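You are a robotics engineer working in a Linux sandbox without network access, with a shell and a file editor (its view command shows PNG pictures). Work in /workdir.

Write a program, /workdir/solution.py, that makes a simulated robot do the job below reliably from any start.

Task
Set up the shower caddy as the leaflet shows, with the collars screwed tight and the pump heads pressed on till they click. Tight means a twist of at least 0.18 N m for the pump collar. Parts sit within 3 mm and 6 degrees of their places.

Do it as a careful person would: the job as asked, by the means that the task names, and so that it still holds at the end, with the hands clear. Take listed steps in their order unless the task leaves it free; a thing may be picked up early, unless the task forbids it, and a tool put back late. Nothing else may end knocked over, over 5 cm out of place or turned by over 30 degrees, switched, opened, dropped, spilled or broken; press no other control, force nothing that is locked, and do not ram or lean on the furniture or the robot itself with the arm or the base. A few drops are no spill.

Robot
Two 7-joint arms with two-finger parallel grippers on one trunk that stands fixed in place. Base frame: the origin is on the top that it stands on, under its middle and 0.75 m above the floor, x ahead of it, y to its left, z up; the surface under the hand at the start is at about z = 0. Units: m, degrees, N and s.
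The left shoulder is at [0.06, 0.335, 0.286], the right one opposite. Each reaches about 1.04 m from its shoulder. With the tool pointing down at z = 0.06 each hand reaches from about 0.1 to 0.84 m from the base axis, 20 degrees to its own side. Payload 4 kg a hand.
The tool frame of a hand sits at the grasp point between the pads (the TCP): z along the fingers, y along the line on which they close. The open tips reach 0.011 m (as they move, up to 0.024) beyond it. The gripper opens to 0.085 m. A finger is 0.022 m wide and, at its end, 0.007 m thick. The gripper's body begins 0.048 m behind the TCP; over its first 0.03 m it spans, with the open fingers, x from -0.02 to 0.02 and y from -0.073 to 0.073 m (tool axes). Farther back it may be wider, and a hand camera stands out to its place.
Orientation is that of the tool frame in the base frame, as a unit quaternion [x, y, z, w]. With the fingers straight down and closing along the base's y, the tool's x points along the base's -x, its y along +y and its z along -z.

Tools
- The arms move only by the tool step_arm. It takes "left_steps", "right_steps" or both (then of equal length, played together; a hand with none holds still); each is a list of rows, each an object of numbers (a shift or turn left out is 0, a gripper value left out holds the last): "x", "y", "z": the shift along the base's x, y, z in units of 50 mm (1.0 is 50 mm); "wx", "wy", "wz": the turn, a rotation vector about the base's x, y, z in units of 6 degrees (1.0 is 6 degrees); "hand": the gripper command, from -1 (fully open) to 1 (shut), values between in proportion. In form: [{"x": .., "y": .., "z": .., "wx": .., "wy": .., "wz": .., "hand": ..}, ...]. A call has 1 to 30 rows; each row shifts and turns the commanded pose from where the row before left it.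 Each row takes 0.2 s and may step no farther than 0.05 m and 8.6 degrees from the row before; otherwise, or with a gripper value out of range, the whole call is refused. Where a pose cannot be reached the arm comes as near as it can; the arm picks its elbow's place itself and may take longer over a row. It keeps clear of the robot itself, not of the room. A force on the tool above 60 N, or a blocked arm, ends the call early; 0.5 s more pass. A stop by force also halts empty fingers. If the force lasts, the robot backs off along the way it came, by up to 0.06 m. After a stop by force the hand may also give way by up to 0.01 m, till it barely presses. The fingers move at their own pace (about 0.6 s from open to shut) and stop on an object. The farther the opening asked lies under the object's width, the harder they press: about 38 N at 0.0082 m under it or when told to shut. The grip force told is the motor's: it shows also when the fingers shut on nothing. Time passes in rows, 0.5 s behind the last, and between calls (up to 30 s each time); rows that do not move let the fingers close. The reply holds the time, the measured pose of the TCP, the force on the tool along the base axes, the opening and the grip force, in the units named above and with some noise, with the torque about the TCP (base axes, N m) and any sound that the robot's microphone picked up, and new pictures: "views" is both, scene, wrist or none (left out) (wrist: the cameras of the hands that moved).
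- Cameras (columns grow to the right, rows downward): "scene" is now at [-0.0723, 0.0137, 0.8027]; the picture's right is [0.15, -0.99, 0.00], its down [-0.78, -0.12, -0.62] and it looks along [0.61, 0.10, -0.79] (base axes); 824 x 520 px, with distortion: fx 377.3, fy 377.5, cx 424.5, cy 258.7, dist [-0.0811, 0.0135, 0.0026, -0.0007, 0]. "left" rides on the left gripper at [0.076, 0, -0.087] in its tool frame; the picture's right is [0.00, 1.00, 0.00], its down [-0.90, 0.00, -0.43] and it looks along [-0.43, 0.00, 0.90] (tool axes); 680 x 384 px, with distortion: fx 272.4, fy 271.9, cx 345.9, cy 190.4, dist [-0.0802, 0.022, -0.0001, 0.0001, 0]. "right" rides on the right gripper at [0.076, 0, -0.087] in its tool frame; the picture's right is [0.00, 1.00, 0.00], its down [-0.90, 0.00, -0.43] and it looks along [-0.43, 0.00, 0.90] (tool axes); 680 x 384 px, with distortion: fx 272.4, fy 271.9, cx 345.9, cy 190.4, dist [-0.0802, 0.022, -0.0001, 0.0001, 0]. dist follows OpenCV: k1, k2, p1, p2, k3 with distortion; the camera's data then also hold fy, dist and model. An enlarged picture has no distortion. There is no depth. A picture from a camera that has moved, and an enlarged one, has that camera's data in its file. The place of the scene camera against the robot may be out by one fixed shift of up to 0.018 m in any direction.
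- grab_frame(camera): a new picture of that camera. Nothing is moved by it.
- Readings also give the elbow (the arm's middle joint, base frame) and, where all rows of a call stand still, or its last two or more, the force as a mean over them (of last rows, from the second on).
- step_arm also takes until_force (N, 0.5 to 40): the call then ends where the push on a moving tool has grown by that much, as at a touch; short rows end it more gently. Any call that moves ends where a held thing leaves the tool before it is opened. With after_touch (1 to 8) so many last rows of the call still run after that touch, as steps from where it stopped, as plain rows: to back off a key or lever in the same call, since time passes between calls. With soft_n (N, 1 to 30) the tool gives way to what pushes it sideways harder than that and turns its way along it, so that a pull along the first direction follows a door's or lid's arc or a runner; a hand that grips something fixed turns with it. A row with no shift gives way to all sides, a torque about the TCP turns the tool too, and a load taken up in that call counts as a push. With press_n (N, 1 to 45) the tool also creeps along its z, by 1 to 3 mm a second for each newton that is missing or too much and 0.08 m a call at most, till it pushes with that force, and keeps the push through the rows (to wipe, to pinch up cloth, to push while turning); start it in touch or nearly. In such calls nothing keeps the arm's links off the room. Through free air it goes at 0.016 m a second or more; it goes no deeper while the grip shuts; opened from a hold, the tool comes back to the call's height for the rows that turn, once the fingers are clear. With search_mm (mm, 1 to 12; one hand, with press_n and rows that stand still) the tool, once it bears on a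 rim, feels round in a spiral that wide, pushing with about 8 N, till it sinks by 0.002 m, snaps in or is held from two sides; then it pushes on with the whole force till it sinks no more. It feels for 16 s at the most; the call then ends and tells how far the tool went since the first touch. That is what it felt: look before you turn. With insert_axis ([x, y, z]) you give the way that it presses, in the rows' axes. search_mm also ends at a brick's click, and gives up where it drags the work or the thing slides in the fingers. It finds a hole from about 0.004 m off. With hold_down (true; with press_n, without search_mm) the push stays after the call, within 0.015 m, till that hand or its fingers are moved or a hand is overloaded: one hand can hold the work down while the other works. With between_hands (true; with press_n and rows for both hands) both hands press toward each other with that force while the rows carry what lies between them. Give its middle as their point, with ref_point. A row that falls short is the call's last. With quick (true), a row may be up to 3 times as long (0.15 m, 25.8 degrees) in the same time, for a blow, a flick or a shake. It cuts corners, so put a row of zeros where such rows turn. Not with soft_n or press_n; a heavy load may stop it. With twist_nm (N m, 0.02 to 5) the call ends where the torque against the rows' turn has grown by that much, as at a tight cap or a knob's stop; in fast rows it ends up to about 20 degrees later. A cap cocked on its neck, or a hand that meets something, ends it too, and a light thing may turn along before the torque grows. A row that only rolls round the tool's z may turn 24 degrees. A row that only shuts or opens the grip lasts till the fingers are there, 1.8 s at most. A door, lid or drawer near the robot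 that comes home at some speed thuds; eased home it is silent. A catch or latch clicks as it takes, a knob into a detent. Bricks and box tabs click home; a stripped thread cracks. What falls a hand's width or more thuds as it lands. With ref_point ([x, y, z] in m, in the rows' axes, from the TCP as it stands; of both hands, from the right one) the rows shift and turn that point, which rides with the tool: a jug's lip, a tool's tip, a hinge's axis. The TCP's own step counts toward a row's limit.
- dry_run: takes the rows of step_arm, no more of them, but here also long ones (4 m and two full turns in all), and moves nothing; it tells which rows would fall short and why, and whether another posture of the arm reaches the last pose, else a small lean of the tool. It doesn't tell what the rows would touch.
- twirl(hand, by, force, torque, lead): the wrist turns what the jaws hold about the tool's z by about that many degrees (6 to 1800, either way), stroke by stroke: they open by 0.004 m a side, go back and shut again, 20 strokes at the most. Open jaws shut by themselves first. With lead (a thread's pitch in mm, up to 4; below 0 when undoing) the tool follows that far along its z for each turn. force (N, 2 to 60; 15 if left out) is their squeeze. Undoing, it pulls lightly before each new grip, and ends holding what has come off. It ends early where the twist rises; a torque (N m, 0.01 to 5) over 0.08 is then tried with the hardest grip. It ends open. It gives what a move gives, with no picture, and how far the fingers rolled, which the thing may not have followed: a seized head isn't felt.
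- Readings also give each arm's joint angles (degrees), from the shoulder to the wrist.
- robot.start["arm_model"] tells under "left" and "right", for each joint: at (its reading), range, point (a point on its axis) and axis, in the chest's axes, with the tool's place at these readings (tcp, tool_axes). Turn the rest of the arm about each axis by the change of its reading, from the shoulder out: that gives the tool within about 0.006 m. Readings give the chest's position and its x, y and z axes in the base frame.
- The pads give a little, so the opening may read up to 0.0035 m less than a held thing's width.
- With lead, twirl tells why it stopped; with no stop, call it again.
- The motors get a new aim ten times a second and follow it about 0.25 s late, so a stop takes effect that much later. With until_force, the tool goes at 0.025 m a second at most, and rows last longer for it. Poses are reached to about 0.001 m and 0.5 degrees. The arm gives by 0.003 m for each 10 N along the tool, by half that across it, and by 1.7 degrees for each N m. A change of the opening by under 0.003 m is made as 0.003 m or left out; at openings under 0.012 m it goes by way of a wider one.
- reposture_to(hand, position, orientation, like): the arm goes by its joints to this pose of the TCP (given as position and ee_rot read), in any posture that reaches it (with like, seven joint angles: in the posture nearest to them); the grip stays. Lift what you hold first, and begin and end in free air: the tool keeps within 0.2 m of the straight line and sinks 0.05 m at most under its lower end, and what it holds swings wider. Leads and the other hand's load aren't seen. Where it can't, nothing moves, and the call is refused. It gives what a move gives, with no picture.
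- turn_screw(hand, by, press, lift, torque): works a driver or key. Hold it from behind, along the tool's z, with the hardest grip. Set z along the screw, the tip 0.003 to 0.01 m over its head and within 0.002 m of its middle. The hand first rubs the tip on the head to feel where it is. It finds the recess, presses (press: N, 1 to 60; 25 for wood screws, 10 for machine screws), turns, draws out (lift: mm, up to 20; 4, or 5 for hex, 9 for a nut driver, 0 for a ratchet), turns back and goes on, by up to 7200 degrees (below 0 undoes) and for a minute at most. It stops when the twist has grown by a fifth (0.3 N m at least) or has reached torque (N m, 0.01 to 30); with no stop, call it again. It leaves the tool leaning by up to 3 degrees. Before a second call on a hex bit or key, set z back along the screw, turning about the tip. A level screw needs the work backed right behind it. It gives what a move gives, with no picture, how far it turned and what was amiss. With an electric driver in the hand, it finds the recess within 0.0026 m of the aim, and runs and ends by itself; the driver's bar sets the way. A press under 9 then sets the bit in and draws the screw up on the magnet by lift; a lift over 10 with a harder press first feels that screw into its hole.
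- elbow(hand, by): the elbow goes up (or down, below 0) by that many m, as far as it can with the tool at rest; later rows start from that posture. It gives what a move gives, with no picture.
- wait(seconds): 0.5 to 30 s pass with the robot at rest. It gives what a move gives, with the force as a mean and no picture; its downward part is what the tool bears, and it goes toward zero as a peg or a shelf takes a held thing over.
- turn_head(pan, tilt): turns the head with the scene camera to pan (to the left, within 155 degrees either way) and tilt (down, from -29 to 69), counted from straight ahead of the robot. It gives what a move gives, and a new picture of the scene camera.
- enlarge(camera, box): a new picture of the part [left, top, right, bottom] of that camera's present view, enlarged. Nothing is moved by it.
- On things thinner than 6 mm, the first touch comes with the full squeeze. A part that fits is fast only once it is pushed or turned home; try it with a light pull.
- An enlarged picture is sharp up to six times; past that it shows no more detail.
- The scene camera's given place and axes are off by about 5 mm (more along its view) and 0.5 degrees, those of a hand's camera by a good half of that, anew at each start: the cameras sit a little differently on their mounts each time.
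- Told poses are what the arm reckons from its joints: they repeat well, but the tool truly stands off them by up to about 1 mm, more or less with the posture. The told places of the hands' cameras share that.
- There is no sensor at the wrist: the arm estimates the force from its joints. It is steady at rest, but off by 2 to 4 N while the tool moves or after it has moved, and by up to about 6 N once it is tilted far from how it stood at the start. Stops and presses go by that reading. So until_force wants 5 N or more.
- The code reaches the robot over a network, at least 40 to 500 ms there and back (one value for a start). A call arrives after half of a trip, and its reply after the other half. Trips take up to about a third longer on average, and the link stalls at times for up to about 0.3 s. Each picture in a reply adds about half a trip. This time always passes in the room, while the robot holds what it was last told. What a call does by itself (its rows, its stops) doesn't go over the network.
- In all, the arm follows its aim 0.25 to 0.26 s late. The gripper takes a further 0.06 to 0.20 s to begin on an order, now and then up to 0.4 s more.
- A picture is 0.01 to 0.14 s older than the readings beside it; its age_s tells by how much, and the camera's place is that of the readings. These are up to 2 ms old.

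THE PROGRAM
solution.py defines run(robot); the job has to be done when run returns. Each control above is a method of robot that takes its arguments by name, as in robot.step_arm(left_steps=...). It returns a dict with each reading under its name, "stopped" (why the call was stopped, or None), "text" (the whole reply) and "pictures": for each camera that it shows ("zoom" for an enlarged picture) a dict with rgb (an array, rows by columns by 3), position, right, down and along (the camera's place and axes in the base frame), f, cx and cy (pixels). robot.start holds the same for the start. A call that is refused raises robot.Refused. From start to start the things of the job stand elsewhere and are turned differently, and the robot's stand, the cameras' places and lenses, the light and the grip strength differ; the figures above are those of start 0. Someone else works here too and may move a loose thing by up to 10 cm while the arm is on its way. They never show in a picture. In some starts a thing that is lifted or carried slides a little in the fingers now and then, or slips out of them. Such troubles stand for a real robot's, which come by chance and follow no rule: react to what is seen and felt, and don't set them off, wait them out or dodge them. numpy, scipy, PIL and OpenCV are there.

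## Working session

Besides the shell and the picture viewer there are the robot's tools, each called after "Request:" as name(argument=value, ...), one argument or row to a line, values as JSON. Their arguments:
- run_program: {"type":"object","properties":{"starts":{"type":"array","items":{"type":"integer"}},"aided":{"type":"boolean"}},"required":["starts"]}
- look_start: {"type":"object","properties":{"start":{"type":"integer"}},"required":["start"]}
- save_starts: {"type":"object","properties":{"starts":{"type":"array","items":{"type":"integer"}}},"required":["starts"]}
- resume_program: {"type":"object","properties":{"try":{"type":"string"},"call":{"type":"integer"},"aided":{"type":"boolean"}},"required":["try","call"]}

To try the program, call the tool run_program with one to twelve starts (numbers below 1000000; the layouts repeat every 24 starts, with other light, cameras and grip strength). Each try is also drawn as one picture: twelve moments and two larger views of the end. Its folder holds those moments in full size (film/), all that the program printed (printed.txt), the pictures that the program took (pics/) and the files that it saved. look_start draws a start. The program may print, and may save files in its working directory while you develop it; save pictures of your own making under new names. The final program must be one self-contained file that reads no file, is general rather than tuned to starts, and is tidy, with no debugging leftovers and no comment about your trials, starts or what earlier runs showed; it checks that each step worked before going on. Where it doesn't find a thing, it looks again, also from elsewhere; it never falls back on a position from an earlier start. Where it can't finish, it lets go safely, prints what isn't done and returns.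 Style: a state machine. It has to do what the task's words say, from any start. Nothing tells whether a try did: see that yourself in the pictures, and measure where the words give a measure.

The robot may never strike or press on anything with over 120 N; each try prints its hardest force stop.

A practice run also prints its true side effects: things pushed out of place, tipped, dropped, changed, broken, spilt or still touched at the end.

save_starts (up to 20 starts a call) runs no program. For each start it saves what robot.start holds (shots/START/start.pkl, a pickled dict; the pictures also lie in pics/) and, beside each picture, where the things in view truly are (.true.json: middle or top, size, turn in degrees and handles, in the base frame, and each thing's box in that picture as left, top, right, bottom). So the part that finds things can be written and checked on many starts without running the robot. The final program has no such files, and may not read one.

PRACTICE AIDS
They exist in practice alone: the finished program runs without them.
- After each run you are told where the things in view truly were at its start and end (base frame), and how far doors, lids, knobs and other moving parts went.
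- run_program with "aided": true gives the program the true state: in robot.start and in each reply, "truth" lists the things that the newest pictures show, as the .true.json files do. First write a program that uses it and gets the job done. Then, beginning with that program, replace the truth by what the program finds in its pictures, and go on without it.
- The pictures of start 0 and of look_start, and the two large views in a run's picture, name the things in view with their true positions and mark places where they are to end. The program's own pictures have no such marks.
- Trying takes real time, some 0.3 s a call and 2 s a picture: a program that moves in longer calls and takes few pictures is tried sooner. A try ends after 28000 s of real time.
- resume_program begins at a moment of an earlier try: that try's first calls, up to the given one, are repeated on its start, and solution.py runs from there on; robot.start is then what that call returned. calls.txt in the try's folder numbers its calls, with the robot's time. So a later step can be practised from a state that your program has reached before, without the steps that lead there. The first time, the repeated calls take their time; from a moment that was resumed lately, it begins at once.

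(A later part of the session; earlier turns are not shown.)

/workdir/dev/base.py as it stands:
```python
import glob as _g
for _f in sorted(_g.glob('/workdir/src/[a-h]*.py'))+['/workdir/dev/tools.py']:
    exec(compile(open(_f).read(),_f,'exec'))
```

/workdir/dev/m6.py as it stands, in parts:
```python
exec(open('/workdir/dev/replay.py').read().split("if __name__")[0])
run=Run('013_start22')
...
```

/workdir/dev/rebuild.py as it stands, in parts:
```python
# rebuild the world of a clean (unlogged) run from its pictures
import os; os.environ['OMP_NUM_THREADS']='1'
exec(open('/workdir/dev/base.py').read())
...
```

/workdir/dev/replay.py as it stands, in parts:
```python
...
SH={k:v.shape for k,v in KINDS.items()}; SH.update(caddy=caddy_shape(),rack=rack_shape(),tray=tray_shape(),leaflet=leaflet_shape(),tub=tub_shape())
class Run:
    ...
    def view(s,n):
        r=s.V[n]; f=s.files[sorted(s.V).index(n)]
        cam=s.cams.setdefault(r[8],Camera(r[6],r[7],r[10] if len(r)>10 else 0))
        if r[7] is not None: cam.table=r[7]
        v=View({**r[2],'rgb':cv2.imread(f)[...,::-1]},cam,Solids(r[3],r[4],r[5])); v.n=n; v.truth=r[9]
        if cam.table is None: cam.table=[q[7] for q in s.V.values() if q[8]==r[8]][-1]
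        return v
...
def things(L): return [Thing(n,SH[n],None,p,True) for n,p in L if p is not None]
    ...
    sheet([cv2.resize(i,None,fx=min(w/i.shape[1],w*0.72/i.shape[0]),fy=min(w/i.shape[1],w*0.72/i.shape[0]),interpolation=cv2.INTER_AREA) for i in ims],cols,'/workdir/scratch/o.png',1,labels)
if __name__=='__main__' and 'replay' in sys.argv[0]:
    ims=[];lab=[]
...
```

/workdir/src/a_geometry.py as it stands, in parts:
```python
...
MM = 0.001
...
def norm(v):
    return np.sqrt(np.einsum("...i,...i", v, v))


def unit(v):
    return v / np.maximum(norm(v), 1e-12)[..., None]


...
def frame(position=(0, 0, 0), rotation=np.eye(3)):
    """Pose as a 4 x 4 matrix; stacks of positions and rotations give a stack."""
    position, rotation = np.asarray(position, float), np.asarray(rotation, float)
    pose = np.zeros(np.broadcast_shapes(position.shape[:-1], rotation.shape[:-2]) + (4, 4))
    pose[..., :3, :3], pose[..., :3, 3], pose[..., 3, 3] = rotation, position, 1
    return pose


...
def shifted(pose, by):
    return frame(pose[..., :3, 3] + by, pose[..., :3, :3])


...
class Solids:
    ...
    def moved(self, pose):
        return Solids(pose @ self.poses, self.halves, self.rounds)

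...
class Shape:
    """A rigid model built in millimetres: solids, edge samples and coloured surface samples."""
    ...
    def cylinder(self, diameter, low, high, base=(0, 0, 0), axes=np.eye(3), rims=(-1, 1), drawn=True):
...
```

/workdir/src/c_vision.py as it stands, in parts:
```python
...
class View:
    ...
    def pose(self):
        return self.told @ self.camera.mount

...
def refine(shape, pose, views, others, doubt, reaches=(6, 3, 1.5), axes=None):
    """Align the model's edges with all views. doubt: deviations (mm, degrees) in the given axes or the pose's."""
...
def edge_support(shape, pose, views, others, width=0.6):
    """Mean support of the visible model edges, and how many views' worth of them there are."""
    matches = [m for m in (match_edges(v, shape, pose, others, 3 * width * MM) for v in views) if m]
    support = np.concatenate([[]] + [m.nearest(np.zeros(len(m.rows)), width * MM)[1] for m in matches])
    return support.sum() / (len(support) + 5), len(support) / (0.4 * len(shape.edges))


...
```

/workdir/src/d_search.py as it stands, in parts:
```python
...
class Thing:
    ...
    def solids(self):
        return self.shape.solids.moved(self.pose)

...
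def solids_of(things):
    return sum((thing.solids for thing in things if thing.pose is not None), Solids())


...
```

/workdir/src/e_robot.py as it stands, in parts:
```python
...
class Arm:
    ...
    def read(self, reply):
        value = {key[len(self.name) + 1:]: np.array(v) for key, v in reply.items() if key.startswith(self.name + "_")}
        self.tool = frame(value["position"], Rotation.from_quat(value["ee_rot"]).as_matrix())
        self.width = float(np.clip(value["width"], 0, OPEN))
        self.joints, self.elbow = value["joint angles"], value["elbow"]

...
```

Request:
resume_program(
  try="039_start124",
  call=97,
  aided=true,
)

```text
start 124: the program ran to its end; ended at 353 s after 33 calls; force stops 0; side effects: none; picture: runs/040_start124/film.png
truly, at the start (base frame, m): shower caddy middle [0.524, -0.098, 0.015], turned 98.0 degrees; refill bottle middle [0.424, -0.406, 0.068], turned -124.0 degrees; pump tube middle [0.412, 0.152, 0.084], turned 88.0 degrees; name plate middle [0.48, -0.345, 0.021], turned 90.0 degrees; refill bottle middle [0.398, -0.319, 0.068], turned -143.0 degrees; pump tube middle [0.415, 0.227, 0.084], turned 88.0 degrees; name plate middle [0.48, -0.495, 0.021], turned 90.0 degrees; refill bottle middle [0.409, -0.61, 0.025], turned 14.0 degrees; pump tube middle [0.417, 0.302, 0.084], turned 88.0 degrees; name plate middle [0.48, -0.42, 0.021], turned 90.0 degrees; drip dish middle [0.55, -0.511, 0.023], turned 56.0 degrees; soap grid middle [0.57, -0.415, 0.02], turned 90.0 degrees; olive soap middle [0.62, -0.326, 0.023], turned -120.0 degrees; hand brush middle [0.619, 0.32, 0.054], turned 132.0 degrees; pump collar middle [0.477, 0.149, 0.019], turned 88.0 degrees; pump head middle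 [0.547, 0.146, 0.032], turned 88.0 degrees
truly, at the end (base frame, m): shower caddy middle [0.528, -0.125, 0.015], turned 98.0 degrees; refill bottle middle [0.532, -0.253, 0.064], turned -82.0 degrees; pump tube middle [0.412, 0.152, 0.084], turned 88.0 degrees; name plate middle [0.48, -0.345, 0.021], turned 90.0 degrees; refill bottle middle [0.521, -0.18, 0.064], turned -82.0 degrees; pump tube middle [0.415, 0.227, 0.084], turned 88.0 degrees; name plate middle [0.48, -0.495, 0.021], turned 90.0 degrees; refill bottle middle [0.51, -0.105, 0.064], turned -172.0 degrees; pump tube middle [0.417, 0.302, 0.084], turned 88.0 degrees; name plate middle [0.48, -0.42, 0.021], turned 90.0 degrees; drip dish middle [0.55, -0.511, 0.023], turned 56.0 degrees; soap grid middle [0.57, -0.415, 0.02], turned 90.0 degrees; olive soap middle [0.62, -0.326, 0.023], turned -120.0 degrees; hand brush middle [0.619, 0.32, 0.054], turned 132.0 degrees; pump collar middle [0.477, 0.149, 0.019], turned 88.0 degrees; pump head middle [0.547, 0.146, 0.032], turned 88.0 degrees
orange bottle: it has slid too far in the fingers
the caddy is set up
```

Request:
resume_program(
  try="039_start125",
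  call=304,
  aided=true,
)

```text
start 125: the program ran to its end; ended at 2966 s after 1066 calls; force stops 0; side effects: none; picture: runs/041_start125/film.png
truly, at the start (base frame, m): shower caddy middle [0.577, -0.014, 0.015], turned -39.0 degrees; refill bottle middle [0.687, -0.305, 0.068], turned -172.0 degrees; pump tube middle [0.293, 0.084, 0.084], turned 134.0 degrees; name plate middle [0.689, -0.223, 0.021], turned 135.0 degrees; refill bottle middle [0.625, -0.236, 0.068], turned 132.0 degrees; pump tube middle [0.241, 0.138, 0.084], turned 134.0 degrees; name plate middle [0.795, -0.329, 0.021], turned 135.0 degrees; refill bottle middle [0.74, -0.427, 0.068], turned 6.0 degrees; pump tube middle [0.189, 0.192, 0.084], turned 134.0 degrees; name plate middle [0.742, -0.276, 0.021], turned 135.0 degrees; drip dish middle [0.859, -0.265, 0.023], turned 135.0 degrees; soap grid middle [0.803, -0.209, 0.02], turned 135.0 degrees; olive soap middle [0.75, -0.156, 0.023], turned 135.0 degrees; hand brush middle [0.327, 0.359, 0.054], turned -29.0 degrees; pump collar middle [0.342, 0.096, 0.019], turned 134.0 degrees; pump head middle [0.391, 0.178, 0.032], turned 134.0 degrees
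truly, at the end (base frame, m): shower caddy middle [0.577, -0.014, 0.015], turned -39.0 degrees; refill bottle middle [0.487, 0.079, 0.064], turned -129.0 degrees; pump tube middle [0.487, 0.079, 0.086], turned 126.0 degrees; name plate middle [0.689, -0.223, 0.021], turned 135.0 degrees; refill bottle middle [0.557, 0.022, 0.072], turned 51.0 degrees; pump tube middle [0.565, 0.015, 0.093], turned 91.0 degrees; name plate middle [0.795, -0.329, 0.021], turned 135.0 degrees; refill bottle middle [0.606, -0.018, 0.065], turned -39.0 degrees; pump tube middle [0.607, -0.019, 0.088], turned 70.0 degrees; name plate middle [0.742, -0.276, 0.021], turned 135.0 degrees; drip dish middle [0.859, -0.265, 0.023], turned 135.0 degrees; soap grid middle [0.803, -0.209, 0.02], turned 135.0 degrees; olive soap middle [0.75, -0.156, 0.023], turned 135.0 degrees; hand brush middle [0.326, 0.358, 0.054], turned -29.0 degrees; pump collar middle [0.608, -0.02, 0.116], turned 12.0 degrees; pump head middle [0.519, 0.061, 0.039], turned -34.0 degrees
head: it does not click
head: it does not click
head: it does not sit in its place
head: it does not sit in its place
head: it does not sit in its place
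head: it had to be put down
head: it does not sit in its place
head: it does not sit in its place
head: it does not sit in its place
head: it does not sit in its place
head: it does not sit in its place
head: the fingers missed it
head: the fingers missed it
not done: collar, collar, head, head
```

```bash
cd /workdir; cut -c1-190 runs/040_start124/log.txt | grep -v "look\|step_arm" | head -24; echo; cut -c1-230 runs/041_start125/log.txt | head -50
```

```text
[0 0s] STATE survey
[4 273s]   held orange bottle #[3, 4] firm p0.31 loose p0.48 [-15.8, -1.0, -17.4] [0.8, -10.3, 0.5] SLID (0.47:0.4/0.42:0.1)
[11 298s]   held orange bottle #[3, 4, 7, 9] firm p0.11 loose p0.18 [0.7, -0.1, -11.7] [0.0, -5.5, -0.1] SLID (0.36:0.7/0.00:0.0/0.10:0.9/0.10:0.7)
[11 298s]   turned? p0.79 c0.55 [-70.7, -0.7, 164.9]
[11 298s]   sight caddy #[3] d[-0.1, -1.4, 0.1] r[0.0, -0.0, 0.3] p0.25 (0.25:0.2) c0.30 UNFIT TRUE[4.0, -25.8, -1.4] t0 y98.0
[11 298s]   sight caddy #[3] d[1.6, -13.7, 0.1] r[0.0, -0.0, 0.8] p0.44 (0.44:0.2) c-0.00 TRUE[2.3, -13.6, -1.4] t0 y98.0
[11 298s] SETBACK orange bottle in align : it has slid too far in the fingers
[11 298s] STATE recover
[12 302s]   grip 0 w=0.05
[12 302s] == orange bottle right cost 0.2 lean 5 w 50 open 0.062/0.066 from [518.6, -157.8, 99.3] y97.8 t56.1 cpu 0s real 321s
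[17 313s]   held orange bottle #[16, 17] firm p0.81 loose p0.82 [0.6, 0.9, -0.4] [-0.5, 0.5, 0.3] firm (0.80:1.1/0.81:1.1) TRUE[0.2, -0.0, 0.5] t1 y-172.0
[22 327s]   held orange bottle #[16, 17, 19, 21] firm p0.81 loose p0.81 [0.5, 0.9, -0.6] [-0.6, 0.4, 0.2] firm (0.79:1.1/0.82:1.1/0.81:1.3/0.79:1.2) TRUE[0.2, -0.0, 0.3] t1 y-172.0
[22 327s]   sight caddy #[16] d[0.3, -0.4, 0.1] r[0.0, -0.0, -0.0] p0.63 (0.63:0.4) c0.48 TRUE[2.0, -13.2, -1.4] t0 y98.0
[22 327s]   sight caddy #[16] d[2.2, -13.6, 0.0] r[0.1, 0.0, 0.0] p0.81 (0.81:0.5) c0.41 TRUE[0.1, 0.1, -1.3] t0 y98.0
[25 333s]   held orange bottle #[24, 25] firm p0.82 loose p0.82 [0.1, -0.0, 0.2] [-0.1, 0.0, 0.1] firm (0.81:1.1/0.81:1.1) TRUE[0.4, -0.3, 0.1] t0 y-172.0
[25 333s]   sight caddy #[24] d[-0.1, -0.0, 0.0] r[0.0, -0.0, -0.0] p0.83 (0.83:0.4) c0.64 TRUE[0.1, 0.1, -1.3] t0 y98.0
[26 338s]   feel met=False tool [513.0, -131.4, 124.0] y98.7 t175.1 part [509.0, -105.7, 33.3] y-81.2 t0.1 F[0.3, -0.4, 1.9]
[27 341s]   feel met=False tool [513.8, -131.2, 97.0] y98.1 t175.1 part [510.1, -105.4, 6.3] y-81.8 t0.1 F[-0.8, -1.8, 3.3]
[28 343s]   grip 0.066 w=0.0659
[31 345s]   sight orange bottle #[30, 31] d[0.4, 0.4, -0.1] r[0.3, -0.1, -0.1] p0.79 (0.78:1.0/0.78:1.1) c0.61 TRUE[-0.2, 0.4, 0.4] t0 y-172.0
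[31 345s] STATE finish
[32 349s]     elbow right {'by': 0.025154172062962443}  F [-0.4, -0.8, -0.1] w 0.0659
[33 353s] END real 401 cpu 21 MB 316

[0 0s] STATE survey
[4 861s]   held head #[3, 4] firm p0.57 loose p0.67 [4.0, 0.1, -3.0] [3.6, -1.2, -0.7] SLID (0.62:1.4/0.69:1.0) TRUE[3.0, 1.6, -2.2] t1 y-38.0
[6 866s]   look [0.54, 0.02, 0.17] #6 eye [0.58, -0.23, 0.26] 16s
[8 868s]   look [0.54, 0.02, 0.17] #8 eye [0.49, -0.23, 0.26] 6s
[9 872s]   held head #[3, 4, 6, 8] firm p0.64 loose p0.65 [0.4, 0.8, 1.1] [0.5, -0.4, -0.2] firm (0.68:1.4/0.35:0.9/0.67:1.2/0.66:1.3) TRUE[0.8, -1.3, 1.6] t1 y-38.0
[9 872s]   sight caddy #[3] d[-1.0, 0.5, -0.3] r[-0.0, -0.0, 0.0] p0.79 (0.79:0.4) c0.03 TRUE[1.7, 0.5, -1.0] t0 y-39.0
[9 872s]   sight purple bottle #[3] d[0.5, 0.2, 0.0] r[-0.1, -0.0, 0.6] p0.85 (0.85:0.6) c0.62 TRUE[1.9, 0.1, 0.3] t0 y52.0
[12 876s]   held head #[11, 12] firm p0.58 loose p0.68 [3.3, -1.2, -4.2] [3.3, -2.2, -0.8] SLID (0.64:1.4/0.66:1.0) TRUE[2.8, 1.7, -2.4] t1 y-39.0
[14 883s]   look [0.54, 0.02, 0.17] #14 eye [0.41, -0.19, 0.25] 19s
[16 887s]   look [0.54, 0.02, 0.17] #16 eye [0.58, -0.22, 0.26] 9s
[17 890s]   held head #[11, 12, 14, 16] firm p0.56 loose p0.57 [0.0, -0.5, -0.3] [-0.0, -1.2, -0.1] firm (0.68:1.4/0.40:0.9/0.42:1.7/0.63:1.2) TRUE[0.7, -1.4, 1.4] t1 y-39.0
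[17 890s]   sight caddy #[11] d[0.7, 0.1, -0.5] r[-0.0, 0.0, 0.0] p0.81 (0.81:0.6) c0.38 TRUE[1.0, 0.4, -0.8] t0 y-39.0
[17 890s]   sight purple bottle #[11] d[0.2, 0.2, 0.0] r[-0.1, -0.0, 0.6] p0.84 (0.84:0.6) c0.72 TRUE[1.5, -0.0, 0.3] t0 y52.0
[18 894s]   feel met=False tool [544.5, 30.3, 186.7] y-129.1 t179.5 part [543.8, 30.0, 157.4] y-129.1 t0.1 F[0.1, -0.6, 1.0]
[19 896s]     step_arm left {'until_force': 6} stopped in row 4 (left hand): FORCE as the tool got F [0.7, -0.4, 0.2] w 0.0232
[19 896s]   feel met=True tool [546.1, 31.0, 181.8] y-129.1 t179.5 part [545.4, 30.7, 152.5] y-129.1 t0.1 F[0.7, -0.4, 0.2]
[20 898s]   push (18, 1) {} tool [545.9, 31.0, 181.7] y-129.1 t179.7 part [545.5, 30.7, 152.3] y-129.1 t0.5 F[0.8, 1.9, 17.8] M[-0.13, 0.39, -0.01] w0.0232 TRUE[5.4, -3.4, 3.0] t10 y-17.0
[21 899s]   push (22, 1) {} tool [545.9, 31.1, 181.6] y-129.1 t179.5 part [545.5, 30.8, 152.2] y-129.1 t0.6 F[0.5, 1.5, 22.0] M[-0.17, 0.46, -0.01] w0.0232 TRUE[5.3, -3.5, 3.1] t10 y-17.0
[22 901s]   push (26, 1) {} tool [546.2, 29.9, 180.6] y-129.1 t179.2 part [546.0, 29.5, 151.2] y-129.1 t0.9 F[1.2, -0.8, 24.5] M[0.03, 0.22, -0.05] w0.0232 TRUE[5.0, -2.2, 3.1] t6 y-19.0
[23 902s]   push (30, 1) {} tool [546.2, 29.8, 180.6] y-129.1 t179.1 part [546.1, 29.4, 151.2] y-129.1 t1.1 F[0.7, 0.4, 29.9] M[0.04, 0.29, -0.05] w0.0232 TRUE[4.9, -2.1, 3.1] t6 y-19.0
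[24 904s]   push (34, 1) {} tool [547.9, 28.1, 177.2] y-129.1 t178.7 part [547.9, 27.5, 147.9] y-129.1 t1.4 F[3.8, -4.0, 31.9] M[0.08, 0.09, 0.12] w0.0229 TRUE[3.1, -1.3, 5.5] t6 y-21.0
[25 906s]   push (38, 1) {} tool [547.9, 28.0, 177.0] y-129.1 t178.4 part [548.0, 27.3, 147.7] y-129.1 t1.7 F[3.3, -3.6, 37.8] M[0.13, 0.16, 0.13] w0.0229 TRUE[3.0, -1.1, 5.7] t7 y-21.0
[26 907s]   push (42, 1) {} tool [548.1, 28.2, 172.8] y-129.1 t178.5 part [548.2, 27.6, 143.5] y-129.1 t1.7 F[4.1, -3.3, 36.1] M[0.05, 0.17, 0.02] w0.0229 TRUE[2.8, -1.4, 9.9] t7 y-22.0
[27 909s]   push (2, 1.8, 0.18) {} tool [545.7, 30.3, 173.3] y-129.1 t179.7 part [545.0, 30.1, 144.0] y-129.1 t0.1 F[1.3, -2.4, 2.7] M[0.19, 0.14, 0.11] w0.0229 TRUE[2.7, -0.8, 9.4] t8 y-22.0
[28 911s]   grip 0.04 w=0.04
[31 912s]   sight head #[30, 31] d[3.7, 0.2, 0.4] r[6.0, -0.6, 20.9] p0.48 (0.59:1.5/0.34:1.3) c0.27 TRUE[0.3, -1.8, 5.0] t8 y-22.0
[31 912s] STATE press
[33 919s]     step_arm left {'until_force': 6} stopped in row 8 (left hand): FORCE as the tool got F [1.0, -1.0, 1.8] w 0.002
[33 919s]   feel met=True tool [544.9, 31.1, 197.5] y-39.3 t179.9 part  F[1.0, -1.0, 1.8]
[34 922s]   push (30, 2) {} tool [543.3, 30.8, 196.5] y-39.3 t179.4 part  F[-4.9, 1.0, 30.3] M[0.37, 0.22, -0.07] w0.0
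[35 924s]   push (45, 2) {} tool [543.5, 30.6, 196.3] y-39.3 t178.8 part  F[-7.4, 4.3, 46.5] M[0.33, 0.29, -0.1] w0.0
[36 927s]   push (45, 2) {} tool [543.4, 30.7, 196.3] y-39.3 t178.7 part  F[-7.3, 4.3, 46.7] M[0.32, 0.31, -0.1] w0.0
[37 929s]   push (2, 1.8, 0.18) {} tool [545.0, 29.9, 197.1] y-39.3 t179.8 part  F[-0.8, -1.1, 2.0] M[0.08, 0.1, -0.16] w0.0
[38 930s]     step_arm left {} stopped in row 4 (left hand): the held thing left the tool; the commanded pose is now the measured one F [-0.5, -0.9, -0.4] w 0.002
[39 932s] SETBACK head in press : it does not click
[39 932s] STATE recover
[41 932s]   sight head #[40, 41] d[0.7, -1.9, 0.1] r[5.4, 3.2, 18.6] p0.46 (0.61:1.5/0.28:1.4) c0.32 TRUE[4.2, -1.0, 4.8] t10 y-22.0
[41 932s] STATE press
[43 936s]     step_arm left {'until_force': 6} stopped in row 8 (left hand): FORCE as the tool got F [-0.2, -0.1, 0.8] w 0.002
[43 936s]   feel met=True tool [544.5, 30.6, 197.8] y-39.3 t179.5 part  F[-0.2, -0.1, 0.8]
[44 938s]   push (30, 2) {} tool [545.1, 29.6, 197.4] y-39.3 t178.6 part  F[-1.3, 1.2, 30.4] M[0.03, 0.37, 0.03] w0.0
[45 941s]   push (45, 2) {} tool [551.5, 26.1, 194.3] y-39.3 t176.5 part  F[6.9, -6.8, 43.8] M[0.12, -0.13, 0.06] w0.0
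[46 943s]   push (45, 2) {} tool [551.8, 25.8, 194.1] y-39.3 t176.3 part  F[9.1, -7.8, 44.2] M[0.0, -0.09, 0.06] w0.0
[47 946s]   push (2, 1.8, 0.18) {} tool [546.1, 29.7, 196.3] y-39.3 t179.7 part  F[1.6, -0.6, 2.5] M[0.04, 0.08, -0.1] w0.0
[48 947s]     step_arm left {} stopped in row 4 (left hand): the held thing left the tool; the commanded pose is now the measured one F [0.5, -1.3, -1.3] w 0.002
[49 948s] SETBACK head in press : it does not click
[49 948s] STATE recover
[51 948s]   sight head #[50, 51] d[1.1, -0.6, -0.4] r[4.2, -0.3, 24.1] p0.27 (0.24:1.5/0.28:1.5) c0.04 UNFIT TRUE[6.3, -2.2, -2.6] t54 y-10.0
[53 951s]   look [0.54, 0.02, 0.16] #53 eye [0.41, -0.02, 0.36] 3s
[55 956s]   look [0.54, 0.02, 0.16] #55 eye [0.6, 0.14, 0.36] 4s
```

```bash
cd /workdir && cat > dev/heads.py <<'EOF'
import re,glob,sys,numpy as np
rows=[]
for f in sorted(sum((glob.glob(f'runs/{r}_*/log.txt') for r in sys.argv[1:]),[])):
    L=open(f).read().split('\n')
    for i,l in enumerate(L):
        if 'push (18, 1)' in l:
            fe=[x for x in L[max(i-12,0):i] if ' feel ' in x][-2:]
            g=lambda x,k: np.array(eval(re.search(k+r' (\[[^\]]*\])',x).group(1)))
            j=i; F=18; snap='snap' in L[i-1]
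            while 'push (2,' not in L[j]:
                m=re.search(r'push \((\d+)',L[j]); F=int(m.group(1)) if m else F; snap|='snap' in L[j]; j+=1
            t=re.search(r'TRUE.* t(\d+)',l)
            rows.append((round(g(fe[1],'part')[2]-149,1),round(np.linalg.norm((g(fe[1],'tool')-g(fe[0],'tool'))[:2]),1),F if snap else 'NO',t.group(1) if t else '-',f.split('start')[1][:-8],any('search_mm' in x for x in L[i-6:i])))
print(len(rows)); print(' | '.join(f'h{a} s{b} {c} t{d} #{e}{" S" if s else ""}' for a,b,c,d,e,s in sorted(rows,key=lambda r:r[0])))
EOF
python3 dev/heads.py 029 030 031 034; ls runs/031_start88/pics | wc -l; sed -n 1,18p dev/replay.py; sed -n '/^def tube_shape/,/^def collar/p' src/b_models.py
```

```text
73
h-3.1 s1.3 NO t- #103 | h-2.7 s1.1 NO t- #103 | h-2.5 s0.8 NO t- #103 | h1.6 s0.9 22 t- #104 | h1.8 s0.8 22 t- #61 | h1.9 s0.6 22 t- #104 | h2.0 s0.9 30 t- #72 | h2.0 s0.4 22 t- #102 | h2.2 s1.8 22 t- #86 | h2.4 s1.4 30 t- #55 | h2.5 s0.2 30 t- #65 | h2.5 s0.5 30 t- #72 | h2.7 s0.9 30 t- #58 | h2.7 s1.7 22 t- #65 | h2.8 s1.3 30 t- #58 | h2.8 s1.0 30 t- #98 | h2.9 s1.4 22 t- #58 | h2.9 s0.5 30 t- #86 | h2.9 s0.5 26 t- #100 | h3.0 s1.5 38 t- #61 | h3.1 s0.3 30 t- #65 | h3.1 s0.2 22 t- #73 | h3.1 s0.9 26 t- #100 | h3.1 s0.3 26 t- #100 | h3.1 s0.4 22 t- #102 | h3.2 s2.1 30 t- #66 | h3.2 s1.1 22 t- #73 | h3.2 s1.0 30 t- #83 | h3.3 s1.1 30 t- #61 | h3.3 s0.6 26 t- #100 | h3.4 s0.5 38 t- #63 | h3.4 s1.3 26 t- #72 | h3.4 s0.9 22 t- #101 | h3.5 s0.4 26 t- #83 | h3.5 s0.5 22 t- #88 | h3.5 s1.8 26 t- #94 | h3.5 s2.1 30 t- #98 | h3.5 s0.8 NO t- #102 | h3.5 s1.3 26 t- #104 | h3.6 s0.4 30 t- #66 | h3.6 s0.8 26 t- #73 | h3.6 s0.2 22 t- #92 | h3.6 s0.0 34 t- #93 | h3.6 s0.7 34 t- #94 | h3.6 s1.6 30 t- #94 | h3.6 s1.3 NO t- #101 | h3.7 s1.7 26 t- #66 | h3.7 s0.9 34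 t- #55 | h3.7 s1.9 26 t- #92 | h3.7 s1.2 NO t- #103 | h3.8 s0.8 34 t- #87 | h3.8 s0.6 NO t- #93 | h3.8 s0.5 NO t- #98 | h3.8 s1.5 30 t- #101 | h3.9 s1.6 34 t- #63 | h3.9 s0.7 NO t- #78 | h3.9 s0.6 30 t- #87 | h3.9 s0.6 22 t- #87 | h3.9 s1.0 26 t- #88 | h4.0 s0.9 NO t- #55 | h4.0 s0.7 30 t- #78 | h4.0 s1.0 NO t- #91 | h4.1 s0.7 30 t- #63 | h4.1 s0.9 34 t- #83 | h4.2 s0.9 34 t- #86 | h4.2 s0.9 26 t- #92 | h4.3 s1.9 NO t- #100 | h4.3 s1.4 34 t- #88 | h4.3 s0.9 22 t- #91 | h4.5 s1.4 22 t- #93 | h4.5 s1.5 30 t- #100 | h4.6 s1.3 42 t- #78 | h4.7 s1.5 NO t- #91
336
exec(open('/workdir/dev/base.py').read())
import time,os
KINDS=make_kinds()
SH={k:v.shape for k,v in KINDS.items()}; SH.update(caddy=caddy_shape(),rack=rack_shape(),tray=tray_shape(),leaflet=leaflet_shape(),tub=tub_shape())
class Run:
    def __init__(s,name):
        s.dir=glob.glob(f'/workdir/runs/{name}*')[0] if not os.path.isdir('/workdir/runs/'+name) else '/workdir/runs/'+name
        s.R=pickle.load(open(s.dir+'/rec.pkl','rb')); s.V={r[1]:r for r in s.R if r[0]=='view'}; s.cams={}
        s.files=sorted((p for p in glob.glob(s.dir+'/pics/*.png') if not os.path.basename(p).startswith('000')),key=lambda p:int(os.path.basename(p).split('_')[0]))
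    def view(s,n):
        r=s.V[n]; f=s.files[sorted(s.V).index(n)]
        cam=s.cams.setdefault(r[8],Camera(r[6],r[7],r[10] if len(r)>10 else 0))
        if r[7] is not None: cam.table=r[7]
        v=View({**r[2],'rgb':cv2.imread(f)[...,::-1]},cam,Solids(r[3],r[4],r[5])); v.n=n; v.truth=r[9]
        if cam.table is None: cam.table=[q[7] for q in s.V.values() if q[8]==r[8]][-1]
        return v
    def sights(s,n): return [r for r in s.R if r[0]=='sight' and r[1]==n]
    def state(s,n): return [r for r in s.R if r[0]=='state' and r[1]<=n][-1]
def tube_shape():
    shape = Shape("white", 2).cylinder(24.3, 0, 2, rims=(1,))
    shape.cylinder(14, 2, 18).cylinder(9, 18, 26.8, rims=()).cylinder(7, 26.8, 35.4, rims=(1,))
    return shape.cylinder(16.3, -31, 0, rims=()).cylinder(10, -37, -31, drawn=False).cylinder(5, -99.5, -40, rims=())


def collar_shape():
```

```bash
cd /workdir && cat > scratch/q8.py <<'EOF'
import os; os.environ['OMP_NUM_THREADS']='1'
exec(open('/workdir/dev/replay.py').read().split("if __name__")[0])
import re
STEM=Shape("white",1.5).cylinder(14,8,18,rims=(1,)).cylinder(9,18,26.8,rims=()).cylinder(7,26.8,34,rims=())
def across(shape,pose,v,sol):
    r=unit(np.cross(pose[:3,3]-v.eye,Z)); ax=np.c_[r,np.cross(Z,r),Z]
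    ps=[refine(shape,shifted(pose,d*MM*r),[v],sol,(2,0.01,2,.01,.01,.01),(2.5,1.5,1.2,1.2),ax) for d in (-2,0,2)]
    su,p=max(((edge_support(shape,p,[v],sol),p) for p in ps),key=lambda x:x[0]); return r,p[:3,3]@r,su
for d in sorted(sum((glob.glob(f'runs/{r}_*') for r in sys.argv[1:]),[])):
    run=Run(os.path.basename(d)); L=open(d+'/log.txt').read().split('\n')
    for i,l in enumerate(L):
        if 'push (18, 1)' not in l: continue
        n=int(l[1:].split()[0]); j=i; Fo=18; snap='snap' in L[i-1]
        while 'push (2,' not in L[j]:
            m=re.search(r'push \((\d+)',L[j]); Fo=int(m.group(1)) if m else Fo; snap|='snap' in L[j]; j+=1
        S=[r for r in run.R if r[0]=='sight' and r[1]<n]
        h=[r for r in S if r[2]=='head'][-1]; b=[r for r in S if r[2].endswith('bottle')][-1]
        oth=things(h[5]); target=b[4][:3,3]; tube=min((t for t in oth if t.name=='tube'),key=lambda t:norm((t.pose[:3,3]-target)[:2]))
        out=[]
        for k in h[8]:
            v=run.view(k); r,ph,sh=across(SH['head'],h[4],v,solids_of(oth))
            _,ps,ss=across(STEM,frame(np.r_[h[4][:2,3],tube.pose[2,3]]),v,solids_of([t for t in oth if t is not tube])+SH['head'].solids.moved(h[4]))
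            out.append(f'{(ps-ph-(target-h[4][:3,3])@r)*1000:5.1f} (h{(ph-h[4][:3,3]@r)*1000:4.1f} {sh[0]:.1f} {ss[0]:.1f}:{ss[1]:.1f})')
        print(f'{Fo if snap else 99}',d.split('start')[1].ljust(3),' '.join(out),flush=True)
        if '041' in d: break
EOF
python3 scratch/q8.py 029 030 041 > scratch/a.txt 2>&1 & python3 scratch/q8.py 031 034 > scratch/b.txt 2>&1; wait; cat scratch/a.txt scratch/b.txt | sort -n | cut -c1-130
```

```text
22 101   0.4 (h-0.0 0.8 0.5:1.8)   1.0 (h 0.3 0.8 0.6:2.2)
22 102   0.4 (h 0.1 0.7 0.6:1.5)   0.3 (h 0.1 0.7 0.6:2.2)
22 102  -0.7 (h 0.1 0.7 0.4:1.4)  -0.3 (h-0.0 0.7 0.6:1.8)
22 104   0.4 (h-0.2 0.7 0.6:1.4)  -0.1 (h-0.9 0.7 0.6:2.3)
22 104   0.4 (h-0.4 0.7 0.5:1.5)   0.3 (h-0.8 0.6 0.6:2.3)
22 58   -0.2 (h 0.1 0.7 0.7:1.6)  -0.1 (h 0.2 0.7 0.7:1.7)
22 61   -0.2 (h-0.0 0.8 0.7:1.6)   0.6 (h-0.4 0.5 0.5:1.3)
22 65   -0.6 (h-0.1 0.8 0.6:1.2)  -0.4 (h 0.8 0.4 0.6:1.9)
22 73   -0.0 (h 0.2 0.7 0.6:1.6)  -0.3 (h-0.4 0.8 0.5:2.0)
22 73   -1.0 (h 0.1 0.7 0.5:1.4)  -0.7 (h-0.6 0.7 0.6:2.1)
22 86   -0.1 (h-0.0 0.7 0.5:2.0)  -0.3 (h 0.1 0.8 0.6:2.2)
22 87   -0.6 (h-0.0 0.7 0.6:1.4)   0.1 (h 1.0 0.7 0.6:2.2)
22 88   -0.3 (h-0.0 0.7 0.5:1.4)  -0.9 (h 1.0 0.7 0.6:2.2)
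22 91   -0.1 (h 0.0 0.7 0.6:1.4)   0.5 (h 0.1 0.7 0.7:2.1)
22 92   -0.7 (h 0.1 0.8 0.7:1.7)   0.3 (h-0.0 0.7 0.6:1.3)
22 93   -0.6 (h-0.1 0.7 0.5:1.4)   1.1 (h 0.1 0.6 0.6:2.1)
26 100   0.1 (h 0.1 0.7 0.6:1.0)  -0.0 (h 0.1 0.8 0.5:2.3)
26 100   0.4 (h-0.0 0.7 0.6:1.6)  -0.1 (h-0.1 0.6 0.5:2.2)
26 100  -0.0 (h 0.0 0.7 0.4:1.0)  -0.1 (h 0.5 0.7 0.6:2.3)
26 100  -0.1 (h 0.0 0.7 0.6:1.1)   0.2 (h 0.0 0.8 0.6:2.3)
26 104   0.8 (h-0.4 0.7 0.6:1.5)  -0.4 (h-0.6 0.7 0.6:2.3)
26 66    0.3 (h-0.2 0.7 0.5:1.5)   0.4 (h 0.8 0.7 0.6:2.3)
26 72   -0.2 (h-0.1 0.7 0.5:1.3)  -0.5 (h 0.9 0.7 0.7:1.5)
26 73   -0.5 (h-0.0 0.7 0.6:1.4)  -0.5 (h-0.1 0.7 0.6:1.6)
26 83    0.4 (h-0.0 0.7 0.7:1.4)  -0.3 (h-0.3 0.6 0.6:2.0)
26 88   -0.3 (h-0.1 0.7 0.5:1.7)  -0.5 (h 0.7 0.7 0.6:2.0)
26 92   -0.2 (h 0.0 0.8 0.6:1.6)  -0.3 (h 0.1 0.6 0.6:1.9)
26 92   -0.8 (h 0.1 0.8 0.6:1.4)   0.0 (h 0.3 0.7 0.6:1.2)
26 94    0.3 (h-0.0 0.7 0.5:1.7)  -0.2 (h-0.1 0.7 0.5:1.8)
30 100   0.3 (h-0.0 0.7 0.6:1.6)  -0.1 (h-0.1 0.6 0.5:2.2)
30 101  -0.1 (h 0.0 0.7 0.6:1.4)   0.2 (h 0.5 0.7 0.5:2.0)
30 55    0.6 (h-0.1 0.7 0.6:1.4)   0.4 (h 0.6 0.8 0.6:1.9)
30 58   -0.2 (h 0.1 0.7 0.8:1.6)  -0.2 (h 0.7 0.7 0.6:2.0)
30 58   -0.7 (h 0.1 0.7 0.7:1.5)  -0.5 (h 0.1 0.6 0.6:2.2)
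30 61    0.4 (h-0.0 0.8 0.8:1.6)  -0.4 (h-0.3 0.5 0.5:1.7)
30 63   -0.4 (h-0.0 0.8 0.6:1.4)  -0.1 (h 1.5 0.7 0.6:2.3)
30 65   -0.2 (h-0.1 0.8 0.5:2.1)  -1.3 (h 2.4 0.6 0.6:2.1)
30 65   -1.1 (h 0.0 0.8 0.6:1.4)   0.8 (h 0.1 0.7 0.6:2.2)
30 66    0.4 (h-0.2 0.7 0.4:1.4)   0.6 (h 0.4 0.6 0.6:2.3)
30 66    0.5 (h-0.1 0.7 0.7:1.6)   0.5 (h 1.0 0.7 0.6:2.2)  -0.2 (h-0.0 0.7 0.6:2.3)  -0.2 (h 0.8 0.7 0.6:2.1)
30 72    0.0 (h-0.0 0.8 0.5:1.5)   0.1 (h 0.6 0.7 0.6:1.8)
30 72    0.3 (h 0.0 0.7 0.6:1.3)  -0.1 (h 0.5 0.8 0.6:1.7)
30 78   -0.7 (h 0.1 0.7 0.6:1.4)   1.0 (h-0.2 0.7 0.5:1.9)
30 83   -0.5 (h 0.0 0.7 0.6:1.4)   0.2 (h 0.1 0.7 0.6:2.1)
30 86   -0.9 (h-0.1 0.7 0.6:1.4)  -0.9 (h 0.7 0.8 0.6:1.8)
30 87   -0.4 (h-0.1 0.7 0.7:1.6)   0.1 (h 0.7 0.8 0.6:2.3)
30 94   -0.3 (h-0.0 0.7 0.6:1.7)   0.9 (h-0.4 0.7 0.6:1.9)
30 98    0.2 (h-0.0 0.8 0.6:1.3)   0.1 (h 0.1 0.7 0.6:1.7)
30 98   -0.4 (h-0.0 0.7 0.6:1.4)  -0.0 (h 0.0 0.7 0.6:1.7)
34 55    0.2 (h-0.2 0.7 0.7:1.4)  -0.4 (h 0.6 0.8 0.5:1.7)
34 63   -1.1 (h-0.0 0.7 0.5:1.4)   0.6 (h 1.1 0.7 0.7:2.2)
34 83   -0.1 (h-0.0 0.8 0.7:1.6)   0.6 (h-0.5 0.6 0.6:2.0)
34 86    0.4 (h 0.1 0.7 0.6:1.8)  -0.6 (h 0.5 0.7 0.7:2.1)
34 87    0.5 (h 0.0 0.7 0.7:1.6)  -1.0 (h 1.0 0.7 0.6:2.3)
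34 88   -0.1 (h-0.1 0.7 0.5:1.5)  -0.3 (h 0.2 0.7 0.6:2.0)
34 93    0.5 (h 0.0 0.7 0.5:0.8)   0.2 (h 0.0 0.6 0.7:2.1)
34 94   -0.5 (h-0.1 0.7 0.7:1.9)  -0.4 (h-0.2 0.7 0.6:2.1)
38 61   -0.0 (h-0.1 0.7 0.7:1.4)   0.5 (h-0.6 0.4 0.5:1.9)
38 63    0.5 (h-0.0 0.7 0.7:1.6)  -0.9 (h 1.3 0.7 0.6:2.2)  -0.7 (h 1.0 0.6 0.5:1.0)   0.2 (h 0.7 0.5 0.5:2.3)
42 78    0.0 (h 0.1 0.7 0.7:1.6)   0.8 (h-0.1 0.7 0.7:2.0)
99 100  -0.3 (h 0.1 0.7 0.6:1.6)   0.4 (h 0.7 0.7 0.6:2.3)
99 101  -0.2 (h-0.1 0.7 0.6:1.8)   0.5 (h-0.4 0.7 0.6:2.0)
99 102  -0.1 (h 0.1 0.6 0.4:1.4)   0.2 (h-0.0 0.7 0.7:2.0)
99 103   0.3 (h-0.0 0.8 0.7:1.9)   0.6 (h-0.0 0.7 0.7:1.7)
99 103   2.8 (h-0.1 0.7 0.1:0.6)   4.4 (h 0.9 0.8 0.2:1.7)
99 103   4.3 (h-0.0 0.7 0.3:0.8)   3.2 (h 0.9 0.7 0.1:1.7)
99 103  -2.8 (h 0.1 0.8 0.3:2.3)   2.4 (h 0.5 0.8 0.1:2.2)
99 125  -0.1 (h 0.1 0.7 0.5:1.6)  -1.7 (h 2.7 0.8 0.5:2.2)  -0.0 (h 0.7 0.7 0.6:2.2)   1.1 (h-0.7 0.7 0.5:1.6)
99 55   -0.2 (h-0.0 0.8 0.6:2.0)   0.3 (h-0.4 0.7 0.5:1.6)
99 78   -0.7 (h 0.2 0.7 0.5:1.5)   1.1 (h-0.1 0.7 0.7:2.1)
99 91    0.2 (h 0.0 0.7 0.6:1.4)   0.1 (h 0.3 0.6 0.6:1.9)
99 91   -0.5 (h 0.0 0.7 0.6:1.4)   0.7 (h-0.0 0.7 0.7:2.1)
99 93    0.2 (h-0.0 0.7 0.4:0.9)   0.9 (h 0.0 0.6 0.6:1.9)
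99 98   -0.4 (h 0.0 0.7 0.7:1.6)   0.4 (h 0.2 0.7 0.6:2.0)
```

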